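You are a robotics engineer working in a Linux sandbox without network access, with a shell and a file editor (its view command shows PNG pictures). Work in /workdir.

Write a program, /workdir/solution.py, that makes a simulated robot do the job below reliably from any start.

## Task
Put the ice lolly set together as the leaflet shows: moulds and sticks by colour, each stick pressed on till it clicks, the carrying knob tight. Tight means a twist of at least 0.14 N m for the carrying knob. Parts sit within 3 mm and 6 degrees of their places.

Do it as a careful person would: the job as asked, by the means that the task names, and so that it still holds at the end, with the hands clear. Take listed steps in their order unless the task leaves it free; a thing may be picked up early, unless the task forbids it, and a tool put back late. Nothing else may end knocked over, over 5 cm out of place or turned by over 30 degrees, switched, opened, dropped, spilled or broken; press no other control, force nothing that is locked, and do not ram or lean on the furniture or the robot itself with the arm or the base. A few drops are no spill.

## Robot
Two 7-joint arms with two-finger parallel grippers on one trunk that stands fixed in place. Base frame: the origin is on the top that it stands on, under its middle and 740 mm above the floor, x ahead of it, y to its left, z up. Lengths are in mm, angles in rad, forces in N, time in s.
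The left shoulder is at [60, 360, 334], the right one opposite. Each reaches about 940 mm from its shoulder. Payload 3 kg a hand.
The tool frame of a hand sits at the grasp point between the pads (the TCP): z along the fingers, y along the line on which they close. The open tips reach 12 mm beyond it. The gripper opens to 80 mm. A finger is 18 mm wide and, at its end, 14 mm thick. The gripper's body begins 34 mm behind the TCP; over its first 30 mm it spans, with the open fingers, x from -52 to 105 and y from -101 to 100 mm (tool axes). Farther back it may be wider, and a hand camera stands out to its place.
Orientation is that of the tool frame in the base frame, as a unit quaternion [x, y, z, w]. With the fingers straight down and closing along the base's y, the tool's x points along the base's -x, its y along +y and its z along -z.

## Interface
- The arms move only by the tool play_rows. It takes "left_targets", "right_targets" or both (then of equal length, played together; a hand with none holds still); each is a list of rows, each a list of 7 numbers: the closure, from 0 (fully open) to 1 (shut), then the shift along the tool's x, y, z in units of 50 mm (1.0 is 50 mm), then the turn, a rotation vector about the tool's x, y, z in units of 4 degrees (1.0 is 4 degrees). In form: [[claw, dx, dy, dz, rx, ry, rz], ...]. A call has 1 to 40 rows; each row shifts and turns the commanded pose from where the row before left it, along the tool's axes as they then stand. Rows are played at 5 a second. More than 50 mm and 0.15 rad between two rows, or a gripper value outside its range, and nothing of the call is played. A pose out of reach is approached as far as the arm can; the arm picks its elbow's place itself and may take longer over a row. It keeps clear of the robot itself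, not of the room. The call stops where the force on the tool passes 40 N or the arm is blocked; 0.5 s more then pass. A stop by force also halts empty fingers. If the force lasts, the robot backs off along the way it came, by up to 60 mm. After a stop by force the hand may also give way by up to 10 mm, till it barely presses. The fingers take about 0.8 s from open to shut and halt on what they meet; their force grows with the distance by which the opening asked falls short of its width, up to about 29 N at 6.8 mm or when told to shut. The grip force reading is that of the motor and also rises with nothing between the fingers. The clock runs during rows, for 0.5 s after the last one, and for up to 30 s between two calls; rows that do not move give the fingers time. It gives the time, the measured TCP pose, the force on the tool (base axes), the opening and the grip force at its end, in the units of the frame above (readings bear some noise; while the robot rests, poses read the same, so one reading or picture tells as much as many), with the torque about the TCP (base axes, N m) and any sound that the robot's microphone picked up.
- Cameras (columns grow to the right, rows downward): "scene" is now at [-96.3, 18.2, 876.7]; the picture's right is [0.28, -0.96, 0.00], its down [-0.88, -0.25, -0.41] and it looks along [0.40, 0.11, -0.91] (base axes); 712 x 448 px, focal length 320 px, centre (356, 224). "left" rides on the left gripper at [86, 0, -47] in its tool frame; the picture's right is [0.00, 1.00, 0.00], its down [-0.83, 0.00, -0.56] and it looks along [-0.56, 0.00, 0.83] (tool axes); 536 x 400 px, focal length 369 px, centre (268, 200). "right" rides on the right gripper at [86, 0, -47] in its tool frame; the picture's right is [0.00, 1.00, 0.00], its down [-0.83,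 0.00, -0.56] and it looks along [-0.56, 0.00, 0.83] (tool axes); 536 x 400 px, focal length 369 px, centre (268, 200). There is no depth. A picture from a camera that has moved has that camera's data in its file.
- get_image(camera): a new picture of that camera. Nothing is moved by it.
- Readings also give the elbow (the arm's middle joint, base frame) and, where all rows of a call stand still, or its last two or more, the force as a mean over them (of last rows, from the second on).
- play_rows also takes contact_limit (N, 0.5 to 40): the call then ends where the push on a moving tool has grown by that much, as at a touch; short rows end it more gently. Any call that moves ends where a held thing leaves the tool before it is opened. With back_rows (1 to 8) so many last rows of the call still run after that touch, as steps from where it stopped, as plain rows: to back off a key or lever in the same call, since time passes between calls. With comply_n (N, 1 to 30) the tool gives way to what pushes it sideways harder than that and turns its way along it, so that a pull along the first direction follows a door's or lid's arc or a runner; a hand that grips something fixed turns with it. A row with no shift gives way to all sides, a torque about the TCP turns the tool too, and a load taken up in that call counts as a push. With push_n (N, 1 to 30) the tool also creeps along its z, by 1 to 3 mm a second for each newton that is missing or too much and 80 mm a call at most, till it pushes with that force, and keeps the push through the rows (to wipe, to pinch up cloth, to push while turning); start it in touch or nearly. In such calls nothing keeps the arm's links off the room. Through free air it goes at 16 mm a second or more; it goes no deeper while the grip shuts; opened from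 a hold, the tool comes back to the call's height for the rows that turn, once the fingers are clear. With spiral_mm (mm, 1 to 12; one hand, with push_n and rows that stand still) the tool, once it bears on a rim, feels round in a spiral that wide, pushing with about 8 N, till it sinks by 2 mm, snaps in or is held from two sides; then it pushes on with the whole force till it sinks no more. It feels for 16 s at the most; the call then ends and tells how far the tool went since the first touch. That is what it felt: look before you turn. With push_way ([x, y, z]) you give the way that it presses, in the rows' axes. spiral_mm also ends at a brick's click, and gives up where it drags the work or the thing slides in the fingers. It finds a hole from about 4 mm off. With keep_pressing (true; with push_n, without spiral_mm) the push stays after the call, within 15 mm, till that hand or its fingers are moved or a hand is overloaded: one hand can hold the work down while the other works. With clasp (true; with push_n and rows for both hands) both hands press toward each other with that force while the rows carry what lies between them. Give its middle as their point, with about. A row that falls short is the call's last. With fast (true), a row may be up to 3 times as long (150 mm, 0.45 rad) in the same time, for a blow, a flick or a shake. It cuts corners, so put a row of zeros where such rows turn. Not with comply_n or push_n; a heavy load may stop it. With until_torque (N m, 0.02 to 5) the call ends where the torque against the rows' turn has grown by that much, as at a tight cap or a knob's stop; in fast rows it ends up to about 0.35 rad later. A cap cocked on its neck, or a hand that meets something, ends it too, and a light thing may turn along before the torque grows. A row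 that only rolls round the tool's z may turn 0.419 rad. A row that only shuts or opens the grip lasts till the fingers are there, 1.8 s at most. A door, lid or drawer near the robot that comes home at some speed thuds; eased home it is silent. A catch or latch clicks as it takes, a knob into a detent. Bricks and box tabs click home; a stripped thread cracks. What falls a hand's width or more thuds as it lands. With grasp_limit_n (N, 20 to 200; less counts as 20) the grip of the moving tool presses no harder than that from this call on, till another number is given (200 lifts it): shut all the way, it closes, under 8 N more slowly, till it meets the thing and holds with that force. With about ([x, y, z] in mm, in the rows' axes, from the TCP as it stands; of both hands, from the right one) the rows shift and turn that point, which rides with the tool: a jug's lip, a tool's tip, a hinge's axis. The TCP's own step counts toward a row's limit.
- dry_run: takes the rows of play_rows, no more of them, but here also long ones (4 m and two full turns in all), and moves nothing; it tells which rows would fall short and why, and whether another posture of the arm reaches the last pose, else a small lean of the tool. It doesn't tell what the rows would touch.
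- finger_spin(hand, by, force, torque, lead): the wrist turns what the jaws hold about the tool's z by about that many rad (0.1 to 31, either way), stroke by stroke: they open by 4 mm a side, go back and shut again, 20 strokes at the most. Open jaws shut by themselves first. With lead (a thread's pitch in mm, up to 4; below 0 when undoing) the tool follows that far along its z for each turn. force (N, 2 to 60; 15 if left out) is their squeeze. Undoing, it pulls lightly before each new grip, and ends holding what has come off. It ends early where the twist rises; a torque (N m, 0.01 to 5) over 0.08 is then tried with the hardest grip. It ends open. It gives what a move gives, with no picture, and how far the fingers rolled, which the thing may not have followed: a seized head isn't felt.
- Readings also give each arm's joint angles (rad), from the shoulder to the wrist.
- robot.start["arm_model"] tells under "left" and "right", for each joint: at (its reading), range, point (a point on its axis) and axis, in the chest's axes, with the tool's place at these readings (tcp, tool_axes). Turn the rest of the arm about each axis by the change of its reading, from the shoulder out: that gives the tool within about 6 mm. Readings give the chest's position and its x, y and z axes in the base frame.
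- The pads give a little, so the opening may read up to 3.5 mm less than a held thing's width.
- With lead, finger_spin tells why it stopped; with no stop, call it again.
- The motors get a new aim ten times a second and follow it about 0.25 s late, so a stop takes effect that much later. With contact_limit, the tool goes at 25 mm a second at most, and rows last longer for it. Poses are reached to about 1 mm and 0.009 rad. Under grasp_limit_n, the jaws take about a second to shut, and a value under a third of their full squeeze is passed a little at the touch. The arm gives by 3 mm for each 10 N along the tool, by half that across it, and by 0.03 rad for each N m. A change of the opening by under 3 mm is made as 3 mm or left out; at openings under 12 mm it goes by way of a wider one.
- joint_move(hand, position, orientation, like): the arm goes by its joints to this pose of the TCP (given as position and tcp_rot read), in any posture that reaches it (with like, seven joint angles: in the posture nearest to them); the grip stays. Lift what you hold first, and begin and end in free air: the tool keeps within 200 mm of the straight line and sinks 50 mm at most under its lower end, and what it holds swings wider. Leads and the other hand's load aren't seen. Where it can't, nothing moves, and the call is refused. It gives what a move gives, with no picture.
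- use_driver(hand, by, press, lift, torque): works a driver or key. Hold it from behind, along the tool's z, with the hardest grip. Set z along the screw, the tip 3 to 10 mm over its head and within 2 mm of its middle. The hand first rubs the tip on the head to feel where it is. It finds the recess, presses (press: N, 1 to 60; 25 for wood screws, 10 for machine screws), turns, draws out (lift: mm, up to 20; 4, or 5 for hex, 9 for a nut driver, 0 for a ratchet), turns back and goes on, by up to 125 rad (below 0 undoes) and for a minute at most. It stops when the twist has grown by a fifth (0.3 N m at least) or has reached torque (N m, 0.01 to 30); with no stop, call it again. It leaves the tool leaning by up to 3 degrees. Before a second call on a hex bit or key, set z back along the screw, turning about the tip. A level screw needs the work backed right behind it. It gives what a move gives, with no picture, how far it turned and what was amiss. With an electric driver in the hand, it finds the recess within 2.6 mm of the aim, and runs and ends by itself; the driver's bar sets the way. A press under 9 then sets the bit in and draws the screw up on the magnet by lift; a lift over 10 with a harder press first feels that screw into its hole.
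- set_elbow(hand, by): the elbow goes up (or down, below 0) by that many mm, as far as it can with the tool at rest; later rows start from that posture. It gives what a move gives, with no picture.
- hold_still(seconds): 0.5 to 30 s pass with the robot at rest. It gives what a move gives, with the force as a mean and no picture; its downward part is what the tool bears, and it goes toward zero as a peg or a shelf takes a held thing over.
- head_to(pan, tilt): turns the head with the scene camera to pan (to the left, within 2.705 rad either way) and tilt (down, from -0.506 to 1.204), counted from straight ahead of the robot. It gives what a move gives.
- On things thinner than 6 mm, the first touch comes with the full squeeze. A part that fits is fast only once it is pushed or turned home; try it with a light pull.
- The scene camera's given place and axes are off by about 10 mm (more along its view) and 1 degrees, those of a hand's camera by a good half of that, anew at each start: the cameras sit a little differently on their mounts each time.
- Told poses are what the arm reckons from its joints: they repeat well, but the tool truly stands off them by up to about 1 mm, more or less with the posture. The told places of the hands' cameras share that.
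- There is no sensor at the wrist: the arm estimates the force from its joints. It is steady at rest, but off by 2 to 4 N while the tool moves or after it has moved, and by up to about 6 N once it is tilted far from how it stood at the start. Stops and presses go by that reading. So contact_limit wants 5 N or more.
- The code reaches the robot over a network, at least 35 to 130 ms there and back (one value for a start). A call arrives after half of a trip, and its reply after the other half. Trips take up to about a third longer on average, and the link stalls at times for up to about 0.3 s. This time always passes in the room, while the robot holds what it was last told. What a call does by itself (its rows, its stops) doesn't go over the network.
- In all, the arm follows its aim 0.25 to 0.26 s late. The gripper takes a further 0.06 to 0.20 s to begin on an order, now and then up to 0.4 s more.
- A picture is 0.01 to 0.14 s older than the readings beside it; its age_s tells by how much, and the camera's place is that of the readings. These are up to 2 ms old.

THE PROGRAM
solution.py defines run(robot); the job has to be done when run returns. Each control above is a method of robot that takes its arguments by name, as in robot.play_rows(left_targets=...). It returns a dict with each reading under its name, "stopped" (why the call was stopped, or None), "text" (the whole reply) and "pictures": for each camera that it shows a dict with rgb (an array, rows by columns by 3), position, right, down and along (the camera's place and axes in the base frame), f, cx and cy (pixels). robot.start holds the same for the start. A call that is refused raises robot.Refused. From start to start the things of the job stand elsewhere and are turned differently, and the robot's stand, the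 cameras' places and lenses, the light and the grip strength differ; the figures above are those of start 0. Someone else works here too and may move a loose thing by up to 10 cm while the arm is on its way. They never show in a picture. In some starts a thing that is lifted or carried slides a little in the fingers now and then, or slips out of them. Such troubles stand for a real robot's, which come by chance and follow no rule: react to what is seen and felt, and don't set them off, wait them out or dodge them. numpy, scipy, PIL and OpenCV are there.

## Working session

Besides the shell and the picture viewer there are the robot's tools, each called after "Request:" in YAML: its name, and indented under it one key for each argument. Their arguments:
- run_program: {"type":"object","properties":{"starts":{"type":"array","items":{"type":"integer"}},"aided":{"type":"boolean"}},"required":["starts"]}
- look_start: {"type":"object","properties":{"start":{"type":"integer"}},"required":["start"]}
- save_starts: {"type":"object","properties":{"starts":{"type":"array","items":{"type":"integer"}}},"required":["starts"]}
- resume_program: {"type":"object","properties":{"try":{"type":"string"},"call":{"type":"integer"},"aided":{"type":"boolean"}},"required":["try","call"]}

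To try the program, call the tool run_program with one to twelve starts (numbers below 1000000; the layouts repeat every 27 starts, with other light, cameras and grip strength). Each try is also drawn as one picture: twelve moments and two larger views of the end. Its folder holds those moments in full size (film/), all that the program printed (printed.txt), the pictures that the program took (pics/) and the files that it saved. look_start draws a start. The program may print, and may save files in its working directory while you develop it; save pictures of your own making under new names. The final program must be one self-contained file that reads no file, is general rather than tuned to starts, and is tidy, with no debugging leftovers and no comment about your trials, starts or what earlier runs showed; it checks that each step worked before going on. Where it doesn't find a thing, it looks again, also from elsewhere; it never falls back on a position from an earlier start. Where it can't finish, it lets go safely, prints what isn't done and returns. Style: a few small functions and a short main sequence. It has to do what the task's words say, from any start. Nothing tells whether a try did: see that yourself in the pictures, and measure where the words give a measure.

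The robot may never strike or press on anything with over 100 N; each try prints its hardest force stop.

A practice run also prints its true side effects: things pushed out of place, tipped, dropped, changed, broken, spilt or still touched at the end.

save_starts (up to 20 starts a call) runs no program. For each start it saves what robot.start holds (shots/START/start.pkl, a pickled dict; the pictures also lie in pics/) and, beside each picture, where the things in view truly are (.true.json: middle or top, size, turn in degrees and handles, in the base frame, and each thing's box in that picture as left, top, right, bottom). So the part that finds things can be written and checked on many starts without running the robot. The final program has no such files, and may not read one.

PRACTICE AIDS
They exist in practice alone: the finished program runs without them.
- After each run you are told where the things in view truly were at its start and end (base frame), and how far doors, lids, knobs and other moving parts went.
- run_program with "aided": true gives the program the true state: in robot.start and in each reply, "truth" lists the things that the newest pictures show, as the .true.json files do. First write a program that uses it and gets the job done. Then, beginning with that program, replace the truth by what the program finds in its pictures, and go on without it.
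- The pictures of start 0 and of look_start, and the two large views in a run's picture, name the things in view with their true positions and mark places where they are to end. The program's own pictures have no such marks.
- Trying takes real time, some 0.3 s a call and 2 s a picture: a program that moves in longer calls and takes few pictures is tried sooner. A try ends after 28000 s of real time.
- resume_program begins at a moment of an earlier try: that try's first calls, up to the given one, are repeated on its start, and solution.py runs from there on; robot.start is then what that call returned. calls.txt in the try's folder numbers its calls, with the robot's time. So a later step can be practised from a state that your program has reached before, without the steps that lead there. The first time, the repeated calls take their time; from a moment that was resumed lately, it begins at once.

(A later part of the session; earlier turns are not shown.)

View /workdir/v/a.png

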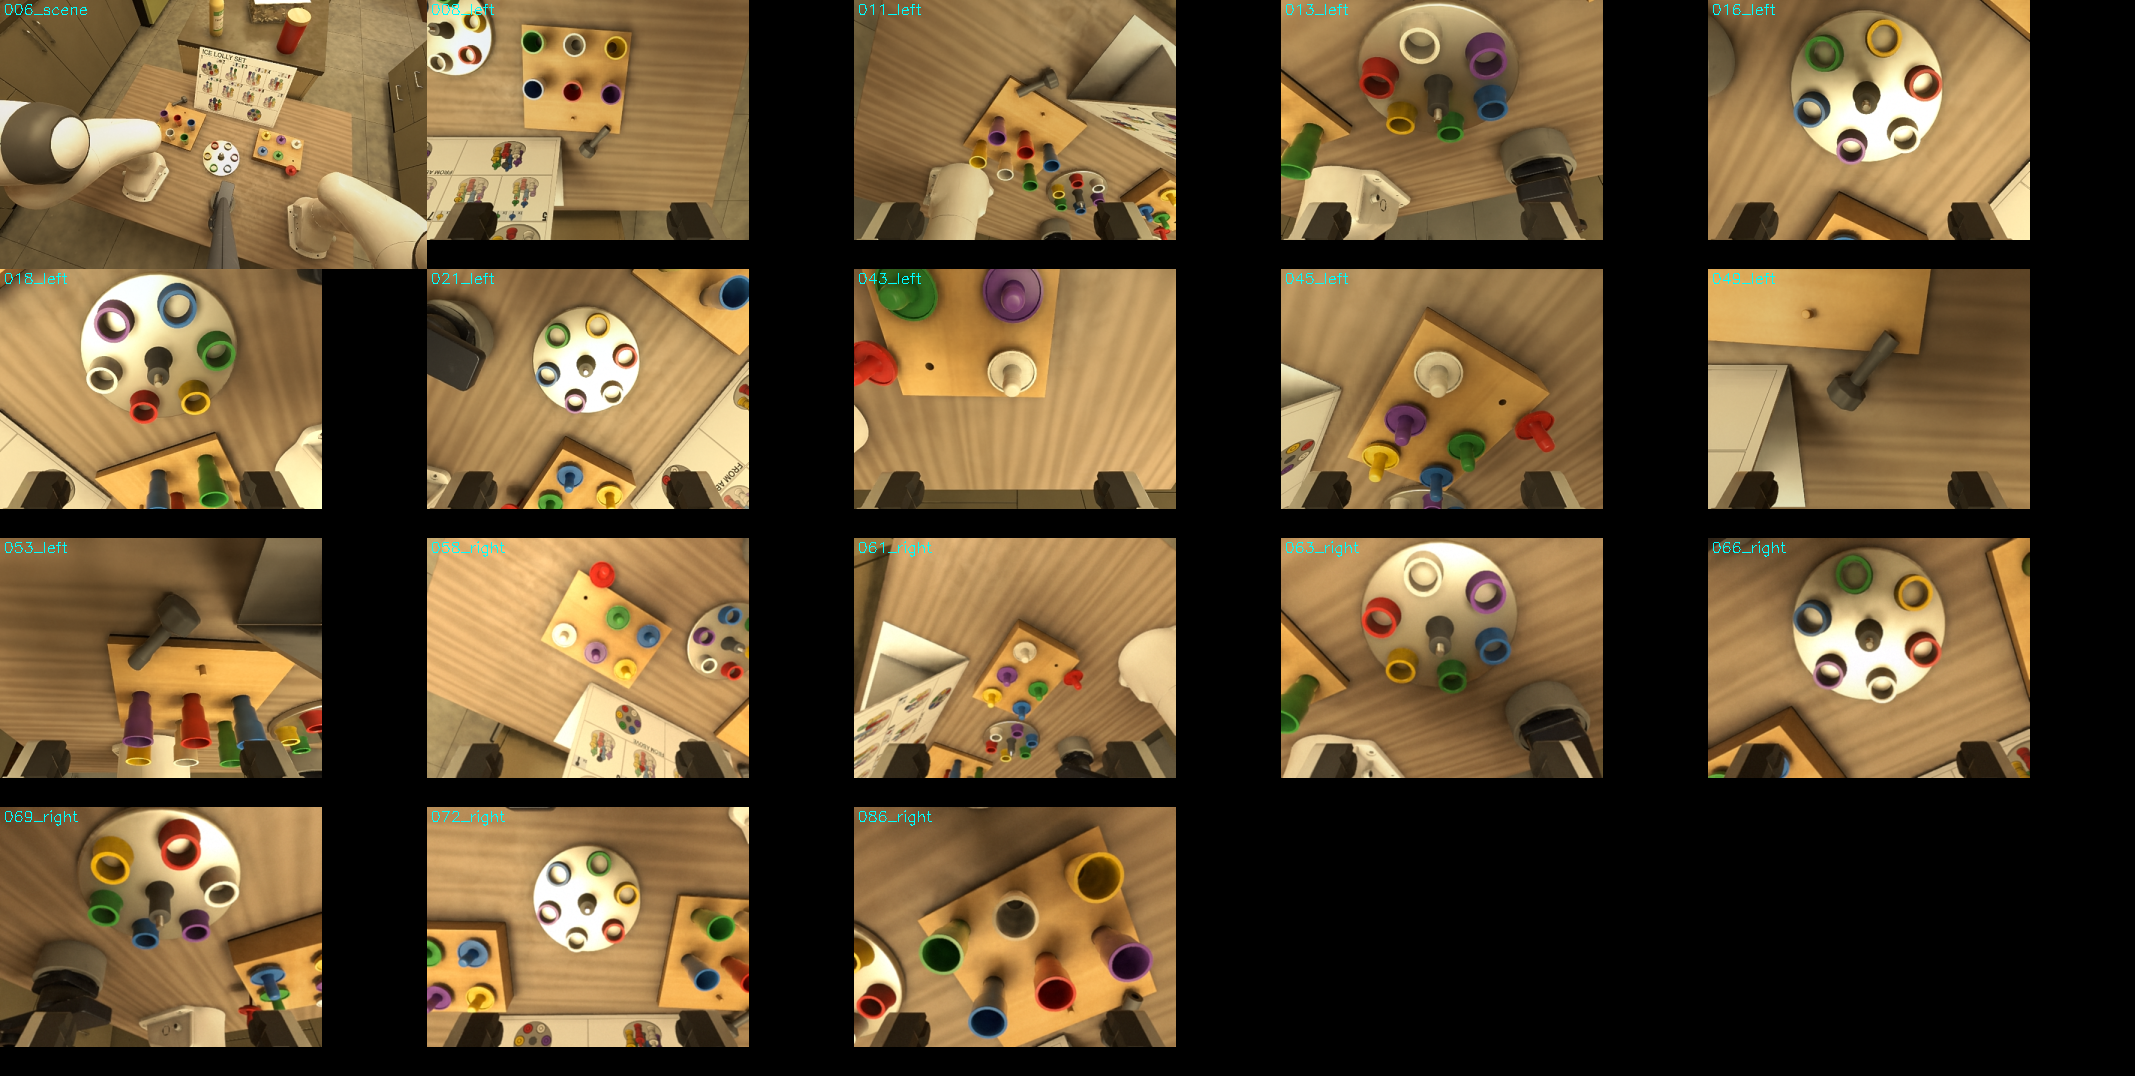

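```bash
cd /workdir; ls; cat src/1_geometry.py
```

```text
base.py
collect_main.py
crop.py
dev.py
kin.py
mont.py
pics
runs
shots
solution.py
src
start0
t1.py
v
vis.py
"""Assemble the ice lolly set: six moulds, six sticks and the carrying knob, in the leaflet's order.

Lengths are in mm and, unless a name says otherwise, in the robot's base frame.
"""
from dataclasses import dataclass, field, replace
from itertools import product

import cv2
import numpy as np
from scipy.optimize import least_squares
from scipy.spatial.transform import Rotation

# ---------------------------------------------------------------- geometry

EX, EY, UP = np.eye(3)
DOWN = np.diag([-1.0, 1.0, -1.0])
norm = np.linalg.norm


def unit(v):
    return v / np.maximum(norm(v, axis=-1, keepdims=True), 1e-9)


def turn(axis, degrees):
    return Rotation.from_rotvec(np.radians(degrees) * np.asarray(axis, float)).as_matrix()


def angle(a, b):
    return np.degrees(np.arccos(np.clip(unit(a) @ unit(b), -1, 1)))


def frame(axis, toward=EX):
    """Axes (as columns) with z along `axis` and x as near to `toward` as may be."""
    y = np.cross(axis, toward)
    y = unit(y if norm(y) > 1e-6 else np.cross(axis, toward + [0.3, 0.5, 0.7]))
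    return np.stack([np.cross(y, axis), y, axis], 1)


def outside(excess):
    """Signed distance to a box, given by how much a point exceeds it along each axis."""
    return norm(np.maximum(excess, 0), axis=-1) + np.minimum(excess.max(-1), 0)


# Outlines of the round things as (height, radius), from their lower end up.
PROFILES = {
    "mould": [(0, 10.6), (1.2, 11.9), (25.5, 11.9), (29.5, 14.7), (48, 14.7), (52, 17.6),
              (73, 17.6), (73.1, 18.1), (75, 18.1)],
    "stick": [(0, 1.5), (1.2, 2.75), (35.9, 2.75), (36, 13.6), (41.4, 14.4), (41.5, 21.9),
              (46.5, 22.4), (46.6, 7.7), (53, 6.7), (65, 7.6), (73.5, 7.5), (76, 5.5)],
    "knob": [(0, 7.9), (0.8, 8.6), (17, 8.6), (25, 6.7), (56.5, 6.7), (65, 18.4), (80.3, 18.4),
             (82, 16.7)],
    "socket": [(12, 19), (16, 16.5), (35, 16.5)],
    "plate": [(0, 87), (10, 87), (12, 85)],
    "post": [(12, 15), (19, 11), (50, 11), (50.1, 3.9), (64, 3.9)],
    "pin": [(0, 3.5), (30, 3.5)],
}
PROFILES = {kind: np.array(rows, float) for kind, rows in PROFILES.items()}
# The same things as stacks of cylinders (from, to, radius), for keeping clear of them.
DRUMS = {
    "mould": [(0, 28, 12), (28, 50, 15), (50, 75, 18.2)],
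    "stick": [(0, 36, 3), (36, 42, 14.5), (41.5, 46.5, 22.5), (46, 76, 7.7)],
    "knob": [(0, 62, 8.6), (61, 82, 19)],
    "socket": [(12, 35, 17)],
    "plate": [(0, 12, 87)],
    "post": [(12, 50, 11), (50, 64, 4)],
    "pin": [(0, 30, 3.5)],
}
BLOCKS = {"mould holder": (210, 210, 16), "stick holder": (150, 210, 44), "leaflet": (193, 420, 265)}
SOCKET_ORDER = ("yellow", "green", "blue", "purple", "white", "red")
SOCKET_CIRCLE = 62
SEAT_HEIGHT = {"mould": 12.3, "stick": 45.3, "knob": 50}


@dataclass
class Round:
    """A round thing: `foot` is the middle of its lower end, `axis` points to its upper end."""
    kind: str
    colour: str
    foot: np.ndarray
    axis: np.ndarray = field(default_factory=UP.copy)

    @property
    def name(self):
        return "carrying knob" if self.kind == "knob" else f"{self.colour} {self.kind}"

    @property
    def middle(self):
        return self.at(PROFILES[self.kind][[0, -1], 0].mean())

    def at(self, height):
        return self.foot + height * self.axis

    def moved(self, rotation, shift):
        return replace(self, foot=rotation @ self.foot + shift, axis=rotation @ self.axis)

    def polar(self, points):
        offset = points - self.foot
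        height = offset @ self.axis
        return height, np.sqrt(np.maximum((offset * offset).sum(-1) - height ** 2, 0))

    def distance(self, points):
        height, radius = self.polar(points)
        return np.min([outside(np.stack([abs(height - (low + high) / 2) - (high - low) / 2,
                                         radius - r], -1)) for low, high, r in DRUMS[self.kind]], 0)


@dataclass
class Block:
    """A holder or the leaflet (a wedge that leans back), standing on the table."""
    kind: str
    foot: np.ndarray
    yaw: float = 0.0

    def distance(self, points):
        size = np.array(BLOCKS[self.kind], float)
        local = (points - self.foot) @ turn(UP, self.yaw) - UP * size[2] / 2
        box = outside(abs(local) - size / 2)
        if self.kind != "leaflet":
            return box
        return np.maximum(box, local @ unit(np.array([-size[2], 0, size[0]])) - 3)


@dataclass
class Stand:
    """The stand with the (kind, colour) of all that is on it."""
    foot: np.ndarray
    yaw: float = 0.0
    fitted: tuple = ()

    def socket(self, colour):
        if colour not in SOCKET_ORDER:
            return self.foot
        bearing = np.radians(self.yaw + 60 * SOCKET_ORDER.index(colour))
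        return self.foot + SOCKET_CIRCLE * np.array([np.cos(bearing), np.sin(bearing), 0])

    def seat(self, kind, colour):
        return Round(kind, colour, self.socket(colour) + UP * SEAT_HEIGHT[kind])

    def rounds(self):
        return ([Round("plate", "white", self.foot), Round("post", "grey", self.foot)]
                + [Round("socket", colour, self.socket(colour)) for colour in SOCKET_ORDER]
                + [self.seat(*part) for part in self.fitted])


# ---------------------------------------------------------------- the arm's shape and joints

LOW = np.array([-2.862, -1.728, -2.862, 0.105, -2.862, -0.576, -3.648])
HIGH = np.array([2.862, 1.728, 2.862, 3.037, 2.862, 3.124, 2.077])
MIRROR = {"left": np.array([-1, 1, -1, 1, -1, 1, -1]), "right": np.ones(7)}
SHOULDER = {"left": np.array([60.0, 360, 334]), "right": np.array([60.0, -360, 334])}
UPPER_ARM, FOREARM, HAND = np.array([[82.5, 0, 316], [-82.5, 0, 384], [-88, 0, 207]])
CAMERA = np.array([86.0, 0, -47])


def joint(axis, radians):
    """Rotation matrices about a base axis (0, 1 or 2) for an array of angles."""
    i, j = (axis + 1) % 3, (axis + 2) % 3
    matrix = np.zeros(np.shape(radians) + (3, 3))
    matrix[..., axis, axis] = 1
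    matrix[..., i, i] = matrix[..., j, j] = np.cos(radians)
    matrix[..., j, i] = np.sin(radians)
    matrix[..., i, j] = -np.sin(radians)
    return matrix


def forward(side, posture):
    """Tool position, tool axes and balls (x, y, z, radius) that cover the arm's links."""
    q = np.asarray(posture) * MIRROR[side]
    base = joint(2, q[..., 0])
    upper = base @ joint(1, q[..., 1]) @ joint(2, q[..., 2])
    lower = upper @ joint(1, q[..., 3])
    twisted = lower @ joint(2, q[..., 4])
    hand = twisted @ joint(1, q[..., 5])
    elbow = SHOULDER[side] + upper @ UPPER_ARM
    wrist = elbow + lower @ FOREARM
    links = [(SHOULDER[side], base, [(0, -65, 0, 65), (0, 65, 0, 65)]),
             (SHOULDER[side], upper, [(0, 0, 120, 65), (0, 0, 220, 62)]),
             (elbow, lower, [(0, -50, 0, 62), (0, 50, 0, 62), (-82, 0, 100, 62), (-82, 0, 170, 58)]),
             (wrist, twisted, [(0, 45, -150, 48), (0, 80, -75, 40), (0, 65, 0, 58), (0, -10, 0, 55)]),
             (wrist, hand, [(-88, 0, -35, 50), (-88, 0, 25, 50)])]
    balls = []
    for origin, axes, local in links:
        for *centre, radius in local:
            place = origin + axes @ np.array(centre, float)
            balls.append(np.concatenate([place, np.full(place.shape[:-1] + (1,), radius)], -1))
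    return wrist + hand @ HAND, hand @ joint(2, q[..., 6]), np.stack(balls, -2)


def postures(side, position, axes, count=90):
    """All postures that put the tool at this pose, for `count` settings of the last joint."""
    roll = np.linspace(LOW[6], HIGH[6], count) * MIRROR[side][6]
    hand = axes @ joint(2, -roll)
    span = position - hand @ HAND - SHOULDER[side]
    a, b = norm(UPPER_ARM), norm(FOREARM)
    with np.errstate(invalid="ignore"):
        bend = (np.arccos(((span ** 2).sum(1) - a * a - b * b) / (2 * a * b))
                + np.arcsin(UPPER_ARM[0] / a) - np.arcsin(FOREARM[0] / b))
        in_forearm = UPPER_ARM @ joint(1, bend) + FOREARM
        in_hand = np.einsum("nji,nj->ni", hand, span)
        spread = np.arccos(in_forearm[:, 2] / np.hypot(in_hand[:, 0], in_hand[:, 2]))
    found = []
    for way in (1, -1):
        nod = (np.arctan2(-in_hand[:, 0], in_hand[:, 2]) + way * spread + 1) % (2 * np.pi) - 1
        seen = np.einsum("nij,nj->ni", joint(1, nod), in_hand) * np.sign(in_forearm[:, :1])
        twist = -np.arctan2(seen[:, 1], seen[:, 0])
        upper = hand @ joint(1, -nod) @ joint(2, -twist) @ joint(1, -bend)
        for lean in (1, -1):
            found.append(np.stack([np.arctan2(lean * upper[:, 1, 2], lean * upper[:, 0, 2]),
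                                   lean * np.arccos(np.clip(upper[:, 2, 2], -1, 1)),
                                   np.arctan2(lean * upper[:, 2, 1], -lean * upper[:, 2, 0]),
                                   bend, twist, nod, roll], 1))
    found = np.vstack(found) * MIRROR[side]
    return found[((found >= LOW) & (found <= HIGH)).all(1)]


def strain(posture):
    """How awkward a posture is: near the joints' ends, or far from elbow up and wrist straight."""
    room = np.minimum(posture - LOW, HIGH - posture)
    return ((np.maximum(0.4 - room, 0) ** 2).sum(-1) * 25 + 0.5 * posture[..., 2] ** 2
            + 0.15 * posture[..., 4] ** 2 + 0.1 * posture[..., 0] ** 2
            + 3 * np.maximum(0.9 - posture[..., 3], 0))


def hand_balls(gap):
    """Balls (x, y, z, radius) in the tool frame that cover the gripper at this opening."""
    finger = [(x, y, z, 3) for x, y, z in product((-6.5, 0, 6.5), (3, 7.5, 12), (9, 4, -1, -6))]
    finger += [(x, y + slant, z, 4) for x, y, (z, slant)
               in product((-6.5, 0, 6.5), (5, 12), ((-12, 2), (-18, 5), (-24, 8), (-31, 10)))]
    balls = [(x, way * (gap / 2 + y), z, r) for way in (1, -1) for x, y, z, r in finger]
    balls += [(x, y, -44, 10) for x, y in product((-11, 0, 11), np.linspace(-92, 92, 21))]
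    balls += [(x, y, z, 16) for x, y, z in product((-15, 15), np.linspace(-87, 87, 10), (-68, -97))]
    balls += [(-41, y, z, 14) for y, z in product((-8, 8), (-58, -75))]
    balls += [(91, 0, -57, 26), (62, 0, -73, 12), (45, 0, -84, 12), (0, 0, -140, 47),
              (0, 68, -135, 26), (0, -68, -135, 26)]
    return np.array(balls, float)


def part_balls(part):
    """Balls that cover a round part."""
    rim = frame(part.axis)[:, :2] @ [np.cos(np.arange(10) * np.pi / 5), np.sin(np.arange(10) * np.pi / 5)]
    balls = []
    for low, high, radius in DRUMS[part.kind]:
        size = min(radius, (high - low) / 2, 8)
        for height in np.linspace(low + size, high - size, 1 + int((high - low) / size / 1.5)):
            spokes = rim.T * (radius - size) if radius > size + 1 else np.zeros((1, 3))
            balls += [(*(part.at(height) + spoke), size) for spoke in spokes]
    return np.array(balls)


def carried(balls, position, axes):
    """Balls given in a tool frame, in the base frame (for one pose or an array of poses)."""
    centres = np.asarray(position)[..., None, :] + balls[:, :3] @ np.swapaxes(axes, -1, -2)
    return np.concatenate([centres, np.broadcast_to(balls[:, 3:], centres.shape[:-1] + (1,))], -1)


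def clearance(balls, things):
    """The least distance from the balls to the table and these things."""
    centres = balls[..., :3]
    gaps = centres[..., 2] - balls[..., 3]
    near = gaps < 180
    for thing in things:
        if isinstance(thing, Block):
            gaps = np.minimum(gaps, thing.distance(centres) - balls[..., 3])
            continue
        close = near & (norm(centres[..., :2] - thing.foot[:2], axis=-1) < balls[..., 3] + 130)
        gaps[close] = np.minimum(gaps[close], thing.distance(centres[close]) - balls[..., 3][close])
    return gaps.min(-1)


def separation(balls, others):
    """The least distance between two sets of balls."""
    apart = norm(balls[..., None, :3] - others[:, :3], axis=-1) - balls[..., None, 3] - others[:, 3]
    return apart.min((-1, -2))


# Balls that cover the mast and the two arm bases.
TRUNK = np.array([(0, 0, z, 55) for z in range(30, 900, 50)]
                 + [(60, y, z, r) for y in (-360, 360) for z, r in ((0, 105), (80, 80), (160, 70), (240, 68),
                                                                    (334, 70))], float)
```

```bash
cd /workdir; cat src/3_motion.py; echo ------; cat vis.py; echo ------; cat collect_main.py; echo -----; cat dev.py mont.py
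```

```text
# ---------------------------------------------------------------- moving an arm

PARKED = np.array([-0.3, -0.7, 0, 1.6, 0, 1.7, 0])
READY = np.array([0.35, -0.35, 0, 2.1, 0, 1.39, 0])
OPEN, SHUT = 80.0, 0.0


class Setback(Exception):
    """A step did not work out; looking again and starting it anew may help."""


@dataclass
class Goal:
    """A tool pose, the posture to take it in, and what that costs."""
    cost: float
    position: np.ndarray
    axes: np.ndarray
    posture: np.ndarray


class Arm:
    """One arm: its commanded pose, what it holds, and the moves that it can make."""

    def __init__(self, robot, side, table):
        self.robot, self.side, self.table = robot, side, table
        self.other = None
        self.held = None
        self.opening = OPEN
        self.camera_fix = np.zeros(6)
        self.read(robot.start)
        self.position, self.axes = self.measured

    def read(self, reply):
        self.measured = (np.array(reply[self.side + "_position"], float),
                         Rotation.from_quat(reply[self.side + "_tcp_rot"]).as_matrix())
        self.posture = np.array(reply[self.side + "_joint angles"], float)
        self.force = np.array(reply[self.side + "_force"], float)
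        self.gap = reply[self.side + "_finger_gap"]
        if self.held and ("left the tool" in (reply["stopped"] or "") or self.gap < 1.5):
            lost, self.held = self.held, None
            self.position, self.axes = self.measured
            raise Setback(f"the {lost.name} slipped out of the fingers")
        return reply

    def play(self, rows, **options):
        """Play rows of (shift in mm, turn in degrees), given in the tool's axes."""
        claw = 1 - self.opening / OPEN
        rows = [[claw, *(np.array(row[:3]) / 50).tolist(), *(np.array(row[3:]) / 4).tolist()] for row in rows]
        reply = self.read(self.robot.play_rows(**{self.side + "_targets": rows}, **options))
        if reply["stopped"] or "push_n" in options:
            self.position, self.axes = self.measured
        return reply

    def line(self, position, axes=None, step=25, **options):
        """Move the tool along a straight line; returns why it was stopped, if it was."""
        axes = self.axes if axes is None else axes
        shift = position - self.position
        spin = np.degrees(Rotation.from_matrix(self.axes.T @ axes).as_rotvec())
        count = int(np.clip(np.ceil(max(norm(shift) / step, norm(spin) / 6)), 1, 40))
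        rows = [[*(shift @ self.axes @ turn(spin, i / count) / count), *(spin / count)] for i in range(count)]
        self.position, self.axes = position, axes
        return self.play(rows, **options)["stopped"]

    def grip(self, opening):
        self.opening = opening
        self.play([np.zeros(6)])
        return self.gap

    def tool_balls(self, gap=None):
        balls = hand_balls(self.gap if gap is None else gap)
        return np.vstack([balls, part_balls(self.held)]) if self.held else balls

    def body(self, posture=None):
        """Balls that cover the whole arm, with what it holds."""
        position, axes, links = forward(self.side, self.posture if posture is None else posture)
        return np.concatenate([links, carried(self.tool_balls(), position, axes)], -2)

    def best_posture(self, position, axes, things=(), rivals=None):
        """The easiest posture for a tool pose in which the links stay clear, as a Goal, or None."""
        found = postures(self.side, position, axes)
        costs = strain(found)
        order = np.argsort(costs)[:25]
        if not len(order):
            return None
        links = forward(self.side, found[order])[2]
        free = clearance(links, things) > 20
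        free &= separation(links[:, 4:], TRUNK if rivals is None else np.vstack([TRUNK, rivals])) > 12
        best = order[free.argmax()]
        return Goal(costs[best], position, axes, found[best]) if free.any() else None

    def follow(self, posture, position, axes):
        """The posture that a short straight move from `posture` would end in, or None."""
        found = postures(self.side, position, axes, 240)
        change = abs(found - posture) @ np.array([0.4, 1, 0.4, 1, 1, 1, 0.6])
        costs = strain(found) + 3 * change + np.where(change > 1.6, np.inf, 0)
        return found[costs.argmin()] if np.isfinite(costs).any() else None

    def raised(self, posture):
        """Postures like this one with the tool higher up."""
        position, axes, _ = forward(self.side, posture)
        found = []
        for lift, draw in ((90, 0), (90, 0.1), (200, 0), (200, 0.15), (200, -0.2)):
            spot = position + UP * lift + (SHOULDER[self.side] - position) * [draw, draw, 0]
            found.append(self.follow(posture, spot, axes))
        return [posture for posture in found if posture is not None]

    def leg_is_free(self, start, end, things, rivals):
        """Whether the joints can go straight from one posture to another."""
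        path = np.linspace(start, end, 6 + int(abs(end - start).max() * 14))
        position, axes, links = forward(self.side, path)
        if (position[:, 2].min() < position[[0, -1], 2].min() - 40
                or norm(position - np.linspace(position[0], position[-1], len(path)), axis=1).max() > 180):
            return False
        balls = np.concatenate([links[:, 4:], carried(self.tool_balls(), position, axes)], 1)
        rooms = (clearance(balls, things), separation(balls[:, ::2], rivals),
                 separation(balls[:, 10::2], links[0, :2]))
        return all(room.min() >= min(30, room[[0, -1]].min() - 2) for room in rooms)

    def routes(self, goal):
        """Free chains of postures that lead to the goal, the shortest first."""
        things, rivals = self.table.things(), np.vstack([TRUNK, self.other.body()[::3]])
        hubs = [READY, np.append(READY[:6], self.posture[6]), np.append(READY[:6], goal[6]), PARKED]
        stops = [[None] + self.raised(self.posture), [None] + hubs, [None] + self.raised(goal)]
        chains = [[self.posture] + [q for q in chain if q is not None] + [goal] for chain in product(*stops)]
        known = {}

        def free(start, end):
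            key = start.tobytes(), end.tobytes()
            if key not in known:
                known[key] = self.leg_is_free(start, end, things, rivals)
            return known[key]

        chains.sort(key=lambda chain: abs(np.diff(chain, axis=0)).sum() + len(chain))
        return (chain[1:] for chain in chains if all(map(free, chain, chain[1:])))

    def swing(self, position, axes, posture):
        reply = self.robot.joint_move(hand=self.side, position=position.tolist(), like=posture.tolist(),
                                      orientation=Rotation.from_matrix(axes).as_quat().tolist())
        self.position, self.axes = position, axes
        if self.read(reply)["stopped"]:
            self.position, self.axes = self.measured
            raise Setback(f"the {self.side} arm was stopped on its way")

    def travel(self, goal):
        """Go through free air to a Goal."""
        for _ in range(3):
            before = self.posture
            for chain, _ in zip(self.routes(goal.posture), range(6)):
                try:
                    for posture in chain[:-1]:
                        self.swing(*forward(self.side, posture)[:2], posture)
                    return self.swing(goal.position, goal.axes, goal.posture)
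                except self.robot.Refused:
                    if self.posture is not before:
                        break
            if self.posture is before:
                break
        raise Setback(f"the {self.side} arm found no way")

    def park(self):
        if abs(self.posture - PARKED).max() > 0.3:
            self.travel(Goal(0, *forward(self.side, PARKED)[:2], PARKED))

    def look(self):
        """A new picture from this hand's camera."""
        return View(self.robot.get_image(camera=self.side)["pictures"][self.side], self.camera_fix)

    def viewpoints(self, target, distance, leans=(0, -15, 15, -30)):
        """Goals from which the camera sees the target from this far, the easiest first."""
        things, balls = self.table.things(), self.tool_balls()
        standoff = CAMERA + distance * unit(np.array([-0.47, 0, 0.88]))
        goals = []
        for lean, yaw in product(leans, range(0, 360, 30)):
            axes = turn(UP, yaw) @ DOWN @ turn(EY, -lean)
            position = target - axes @ standoff
            hand = carried(balls, position, axes)
            if clearance(hand, things) > 25 and separation(hand, TRUNK) > 25:
                goal = self.best_posture(position, axes, things)
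                if goal:
                    goals.append(replace(goal, cost=goal.cost + abs(lean) / 30))
        return sorted(goals, key=lambda goal: goal.cost)
------
import numpy as np, cv2
from scipy.spatial.transform import Rotation as Rot
UP=np.array([0,0,1.])
def unit(v): return v/np.maximum(np.linalg.norm(v,axis=-1,keepdims=True),1e-9)
class View:
    def __init__(s,pic,fix=np.zeros(6)):
        s.rgb=pic['rgb'];s.f=pic['f'];s.c=np.array([pic['cx'],pic['cy']])-.5
        s.told=np.array(pic['position'],float),Rot.from_matrix(np.array([pic['right'],pic['down'],pic['along']])).as_matrix()
        s.tone=cv2.GaussianBlur(s.rgb.astype(np.float32),(0,0),.7)
        s.correct(fix)
    def correct(s,fix):
        s.eye=s.told[0]+fix[:3]@s.told[1];s.axes=Rot.from_rotvec(np.radians(fix[3:])).as_matrix()@s.told[1];return s
    def px(s,X):
        c=(X-s.eye)@s.axes.T;return s.c+s.f*c[...,:2]/np.maximum(c[...,2:],1)
    def at(s,uv,z):
        uv=np.asarray(uv,float);d=((uv-s.c)/s.f)@s.axes[:2]+s.axes[2];return s.eye+d*((z-s.eye[2])/d[...,2:])
def sample(im,uv):
    uv=uv.astype(np.float32);return cv2.remap(im,uv[...,0],uv[...,1],cv2.INTER_LINEAR,borderMode=cv2.BORDER_REPLICATE)
def circle(c,r,n,u=np.array([1.,0,0]),v=np.array([0,1.,0])):
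    a=np.arange(n)[:,None]*2*np.pi/n
    return c+r*(np.cos(a)*u+np.sin(a)*v),np.cos(a)*v-np.sin(a)*u

def edges_across(view,uv,n,reach):
    k=np.arange(-reach-1,reach+1.01,.5)
    t=sample(view.tone,uv[:,None]+k[:,None]*n[:,None])
    d=t[:,2:]-t[:,:-2];m=unit(t[:,1:-1]+10)
    along=(d*m).sum(2);g=np.sqrt(np.maximum(4*(d*d).sum(2)-3.5*along**2,0))/(np.linalg.norm(t,axis=2).mean(1,keepdims=True)+40)
    a,b,c=g[:,:-2],g[:,1:-1],g[:,2:]
    peak=(b>=a)&(b>c)
    return k[2:-2]+.25*np.clip((a-c)/np.minimum(a-2*b+c,-1e-6),-1,1),peak*b**2/(b**2+.05**2)*(.5+np.minimum(b,.25)*2)
def refine(model,x0,sigma,views,reach=(10,5,3,2),start=None):
    x0=np.array(x0,float);x=x0.copy() if start is None else np.array(start,float);sigma=np.array(sigma,float)
    for r in reach:
        Js,Ds,Gs,res=[],[],[],[]
        for v in views:
            X,T,seen=model(x,v,True);uv=v.px(X);n=unit(v.px(X+T*.1)-uv)@[[0,1],[-1,0]]
            h,w=v.rgb.shape[:2];seen=seen&(uv>2).all(1)&(uv<[w-3,h-3]).all(1)
            if not seen.any(): continue
            d,g=edges_across(v,uv[seen],n[seen],r+1)
            Js.append(np.stack([((v.px(model(x+e,v,False)[0])-uv)*n).sum(1)[seen]/.01 for e in np.eye(len(x))*.01],1))
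            Ds.append(d);Gs.append(g);res.append([uv[seen],d[np.arange(len(d)),(g*np.exp(-.5*d*d)).argmax(1)],(g*np.exp(-.5*d*d)).max(1)])
        J,D,G=np.vstack(Js),np.vstack(Ds),np.vstack(Gs);step=np.zeros(len(x))
        for s in np.geomspace(r*.6,r*.3,12):
            p=G*np.exp(-.5*((D-(J@step)[:,None])/s)**2);p/=p.sum(1,keepdims=True)+.1
            w=p.sum(1)/s**2
            step=np.linalg.solve((J.T*w)@J+np.diag(sigma**-2),J.T@((p*D).sum(1)/s**2)+(x0-x)/sigma**2)
        x+=step
    return x,res
------

import pickle,time
LOG=open('log.txt','w')
def log(*a): print(*a,file=LOG,flush=True)
class Table:
    def __init__(s,T):
        st=T['ice lolly stand'];s.stand=Stand(np.array(st['centre'])*[1,1,0.],st['yaw'])
        s.blocks=[Block('leaflet',np.array([s.stand.foot[0]+180,s.stand.foot[1],0]))]
        if 'bread crumbs canister' in T: s.blocks=[Block('leaflet',np.array(T['bread crumbs canister']['centre'])*[1,1,0.]+[-235,160,0])]
        if 'ice lolly set leaflet' in T: s.blocks=[Block('leaflet',np.array(T['ice lolly set leaflet']['centre'])*[1,1,0.])]
        s.parts=[Round('knob','grey',np.array(t['centre'])*[1,1,0.]+[0,0,16]) for n,t in T.items() if 'mould' in n or 'stick' in n or 'knob' in n]
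    def things(s): return s.blocks+s.stand.rounds()+s.parts
def truth(r): return {t['name']:t for t in (r['truth']['things'] if isinstance(r['truth'],dict) else r['truth'])}
def run(robot):
    T=truth(robot.start);table=Table(T);log(robot.start['truth'] if isinstance(robot.start['truth'],dict) and 0 else type(robot.start['truth']))
    L,R=Arm(robot,'left',table),Arm(robot,'right',table);L.other,R.other=R,L
    data=[]
    def pic(cam,tag):
        r=robot.get_image(camera=cam);T.update(truth(r));p=dict(r['pictures'][cam]);p.update(cam=cam,tag=tag,truth=truth(r))
        if cam!='scene': A=L if cam=='left' else R;p.update(tcp=A.measured[0],rot=A.measured[1],gap=A.gap)
        data.append(p)
    for A in (L,R): A.line(np.array([*A.position[:2],470.]),step=40)
    for A in (L,R): A.park()
    pic('scene','scene');L.table=R.table=table=Table(T)
    def go(A,g):
        t=time.time()
        try: A.travel(g);log(A.side,g.position.round(),round(g.cost,2),g.posture.round(2),(A.measured[0]-g.position).round(1),round(time.time()-t,1));return True
        except Setback as e: log(e)
    for A,sg in ((L,1),(R,-1)):
        S=table.stand.foot
        for dx in (0,1):
            G=A.viewpoints(np.array([330+30*dx,S[1]+sg*(270+40*dx),0]),480,(-30,-15) if dx==0 else (0,-15))
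            if G and go(A,G[0]): pic(A.side,'survey')
        L.table=R.table=table=Table(T)
        G=A.viewpoints(S+UP*35,225);used=[]
        for k in range(3):
            g=min(G,key=lambda g:g.cost+sum(np.exp(-(angle(g.axes[:,0],u.axes[:,0])/60)**2)*5 for u in used));used.append(g)
            if go(A,g): pic(A.side,'stand')
        G=A.viewpoints(S+UP*35,330,(-15,-30))
        if G and go(A,G[0]): pic(A.side,'stand')
        todo=[n for n,t in T.items() if ('knob' in n or ('lolly' in n and 'leaflet' not in n and 'stand' not in n and (t['tilt']>0 or 'white' in n)))]
        for n in todo:
            c=np.array(T[n]['centre']);o=np.hypot(*(c-SHOULDER[A.side])[:2]);o2=np.hypot(*(c-SHOULDER[A.other.side])[:2])
            if abs(o-520)>abs(o2-520): continue
            G=A.viewpoints(c,210)
            if not G: log('no view',n);continue
            if go(A,G[0]): pic(A.side,n)
            g=min(G,key=lambda g:g.cost+np.exp(-(angle(g.axes[:,0],G[0].axes[:,0])/60)**2)*5)
            if go(A,g): pic(A.side,n)
        A.park()
    pickle.dump(dict(pics=data,truth=T),open('data.pkl','wb'))
-----
import json,glob,cv2,numpy as np
np.set_printoptions(linewidth=200,precision=2,suppress=True)
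def load(f):
    d=json.load(open(f[:-4]+'.json'));d['rgb']=cv2.imread(f)[:,:,::-1].copy();return d
def draw(v,pts,sc=2,col=(255,255,0),im=None):
    if im is None: im=cv2.resize(v.rgb[:,:,::-1],None,fx=sc,fy=sc,interpolation=cv2.INTER_CUBIC)
    for p in pts:
        if np.abs(p).max()<5000: cv2.circle(im,tuple(np.round(((p+.5)*sc-.5)*8).astype(int).tolist()),8,col,-1,cv2.LINE_AA,3)
    return im
import cv2,numpy as np,sys
# mont.py out cols scale files...
out,cols,sc=sys.argv[1],int(sys.argv[2]),float(sys.argv[3])
ims=[]
for f in sys.argv[4:]:
    im=cv2.imread(f); im=cv2.resize(im,None,fx=sc,fy=sc,interpolation=cv2.INTER_CUBIC if sc>1 else cv2.INTER_AREA)
    cv2.putText(im,f.split('/')[-1][:-4],(3,14),0,.5,(255,255,0),1); ims.append(im)
h=max(i.shape[0] for i in ims);w=max(i.shape[1] for i in ims)
ims=[cv2.copyMakeBorder(i,0,h-i.shape[0],0,w-i.shape[1],0) for i in ims]
while len(ims)%cols: ims.append(ims[0]*0)
cv2.imwrite(out,np.vstack([np.hstack(ims[i:i+cols]) for i in range(0,len(ims),cols)]))
```

```bash
cd /workdir; ls runs runs/013_start0 runs/013_start0/pics | head -120; cat runs/013_start0/log.txt; ls v | head -50
```

```text
runs:
002_start1
004_start0
005_start3
006_start3
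007_start3
008_start3
009_start3
010_start10
011_start10
012_start0
012_start11
012_start22
013_start0

runs/013_start0:
calls.txt
data.pkl
film
film.png
log.txt
pics
printed.txt
solution.py

runs/013_start0/pics:
000_left.json
000_left.png
000_right.json
000_right.png
000_scene.json
000_scene.png
006_scene.json
006_scene.png
008_left.json
008_left.png
011_left.json
011_left.png
013_left.json
013_left.png
016_left.json
016_left.png
018_left.json
018_left.png
021_left.json
021_left.png
043_left.json
043_left.png
045_left.json
045_left.png
049_left.json
049_left.png
053_left.json
053_left.png
058_right.json
058_right.png
061_right.json
061_right.png
063_right.json
063_right.png
066_right.json
066_right.png
069_right.json
069_right.png
072_right.json
072_right.png
086_right.json
086_right.png
<class 'list'>
left [292. 329. 400.] 0.5 [ 0.07 -0.88  0.03  2.6   0.04  1.68  0.08] [-0.3 -0.1 -0.3] 1.8
left [481. 439. 376.] 0.0 [-0.21 -0.39  0.02  2.37  0.01  1.17 -2.81] [ 0.3  0.4 -0.3] 2.9
left [244.  30. 176.] 0.63 [ 0.62 -0.12  0.4   2.62  0.22  0.88 -2.81] [-0.9 -0.3  0.1] 1.4
left [203.  42. 186.] 0.67 [ 0.89 -0.22  0.26  2.68  0.1   0.93  0.02] [-0.4 -0.1 -0.5] 2.4
left [183.  42. 186.] 1.63 [ 0.08 -0.94  1.27  2.8   1.07  1.08  1.5 ] [-0.1  0.2 -0.2] 1.9
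left [191.  62. 289.] 0.61 [ 0.97 -0.49  0.16  2.63  0.09  1.26  0.02] [ 0.2  0.1 -0.1] 1.5
the left arm found no way
the left arm found no way
left [ 338. -243.  184.] 0.11 [ 0.99  0.52  0.17  1.74 -0.11  0.89 -0.37] [0.4 0.4 0.1] 1.7
left [ 344. -267.  184.] 0.12 [ 1.06  0.58  0.1   1.62 -0.07  0.94 -3.  ] [0.2 0.3 0.2] 2.5
left [442. 350. 159.] 0.5 [ 0.04 -0.05 -0.02  2.59  0.01  0.86  0.02] [-0.4  0.5 -0.1] 4.5
left [467. 350. 152.] 0.54 [ 0.28  0.03 -0.25  2.52  0.02  0.86 -3.13] [ 0.  -0.1  0.1] 4.3
right [ 297. -230.  400.] 0.52 [ 0.33 -0.75  0.13  2.53  0.06  1.63 -0.11] [ 0.3  0.2 -0.4] 2.1
right [ 430. -372.  376.] 0.0 [ 0.02 -0.59 -0.04  2.52 -0.03  1.21 -2.1 ] [ 0.4 -0.1  0.2] 2.0
right [210.  49. 186.] 0.48 [ 1.78 -0.1  -0.57  2.6  -0.09  0.63 -1.33] [-0.1  0.4  0.2] 2.3
right [210.  49. 186.] 0.65 [ 0.92 -0.09  0.25  2.6   0.48  0.65  1.31] [ 0.3 -0.4  0.4] 2.6
right [222. 110. 176.] 0.64 [ 0.9   0.22  0.33  2.2  -0.03  1.   -2.94] [-0.1  0.2  0.2] 7.3
right [189.  59. 289.] 0.64 [ 0.91 -0.23  0.27  2.42  0.34  1.07  0.98] [0.2 0.3 0.6] 4.6
the right arm found no way
right [239. 297. 179.] 0.64 [1.1  0.55 0.17 1.72 0.22 0.83 1.63] [-0.5 -0.1  0.1] 4.5
a.png
b.png
```

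View /workdir/start0/pics/000_scene.png

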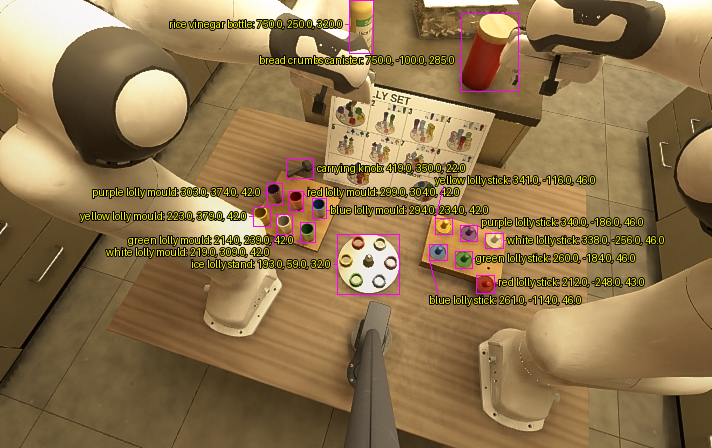

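```bash
cd /workdir; P=runs/013_start0/pics; python mont.py v/a.png 3 1 $P/008_left.png $P/011_left.png $P/013_left.png $P/043_left.png $P/049_left.png $P/053_left.png $P/058_right.png $P/061_right.png $P/086_right.png; cat runs/013_start0/calls.txt | sed -n 20,46p | cut -c1-220
```

```text
20 33.3 s joint_move
21 38.6 s joint_move
22 39.5 s joint_move
23 40.5 s joint_move
24 43.9 s joint_move
25 44.0 s get_image
26 48.3 s joint_move
27 48.4 s get_image
28 53.5 s joint_move
29 55.1 s joint_move
30 55.2 s get_image
31 60.3 s joint_move
32 61.5 s joint_move
33 61.6 s get_image
34 62.8 s joint_move
35 67.8 s joint_move
36 70.9 s joint_move
37 71.0 s get_image
38 74.5 s joint_move
39 74.6 s get_image
40 78.2 s joint_move
41 78.3 s get_image
42 82.7 s joint_move
43 82.8 s get_image
44 89.4 s joint_move
45 89.5 s get_image
46 95.6 s joint_move
```

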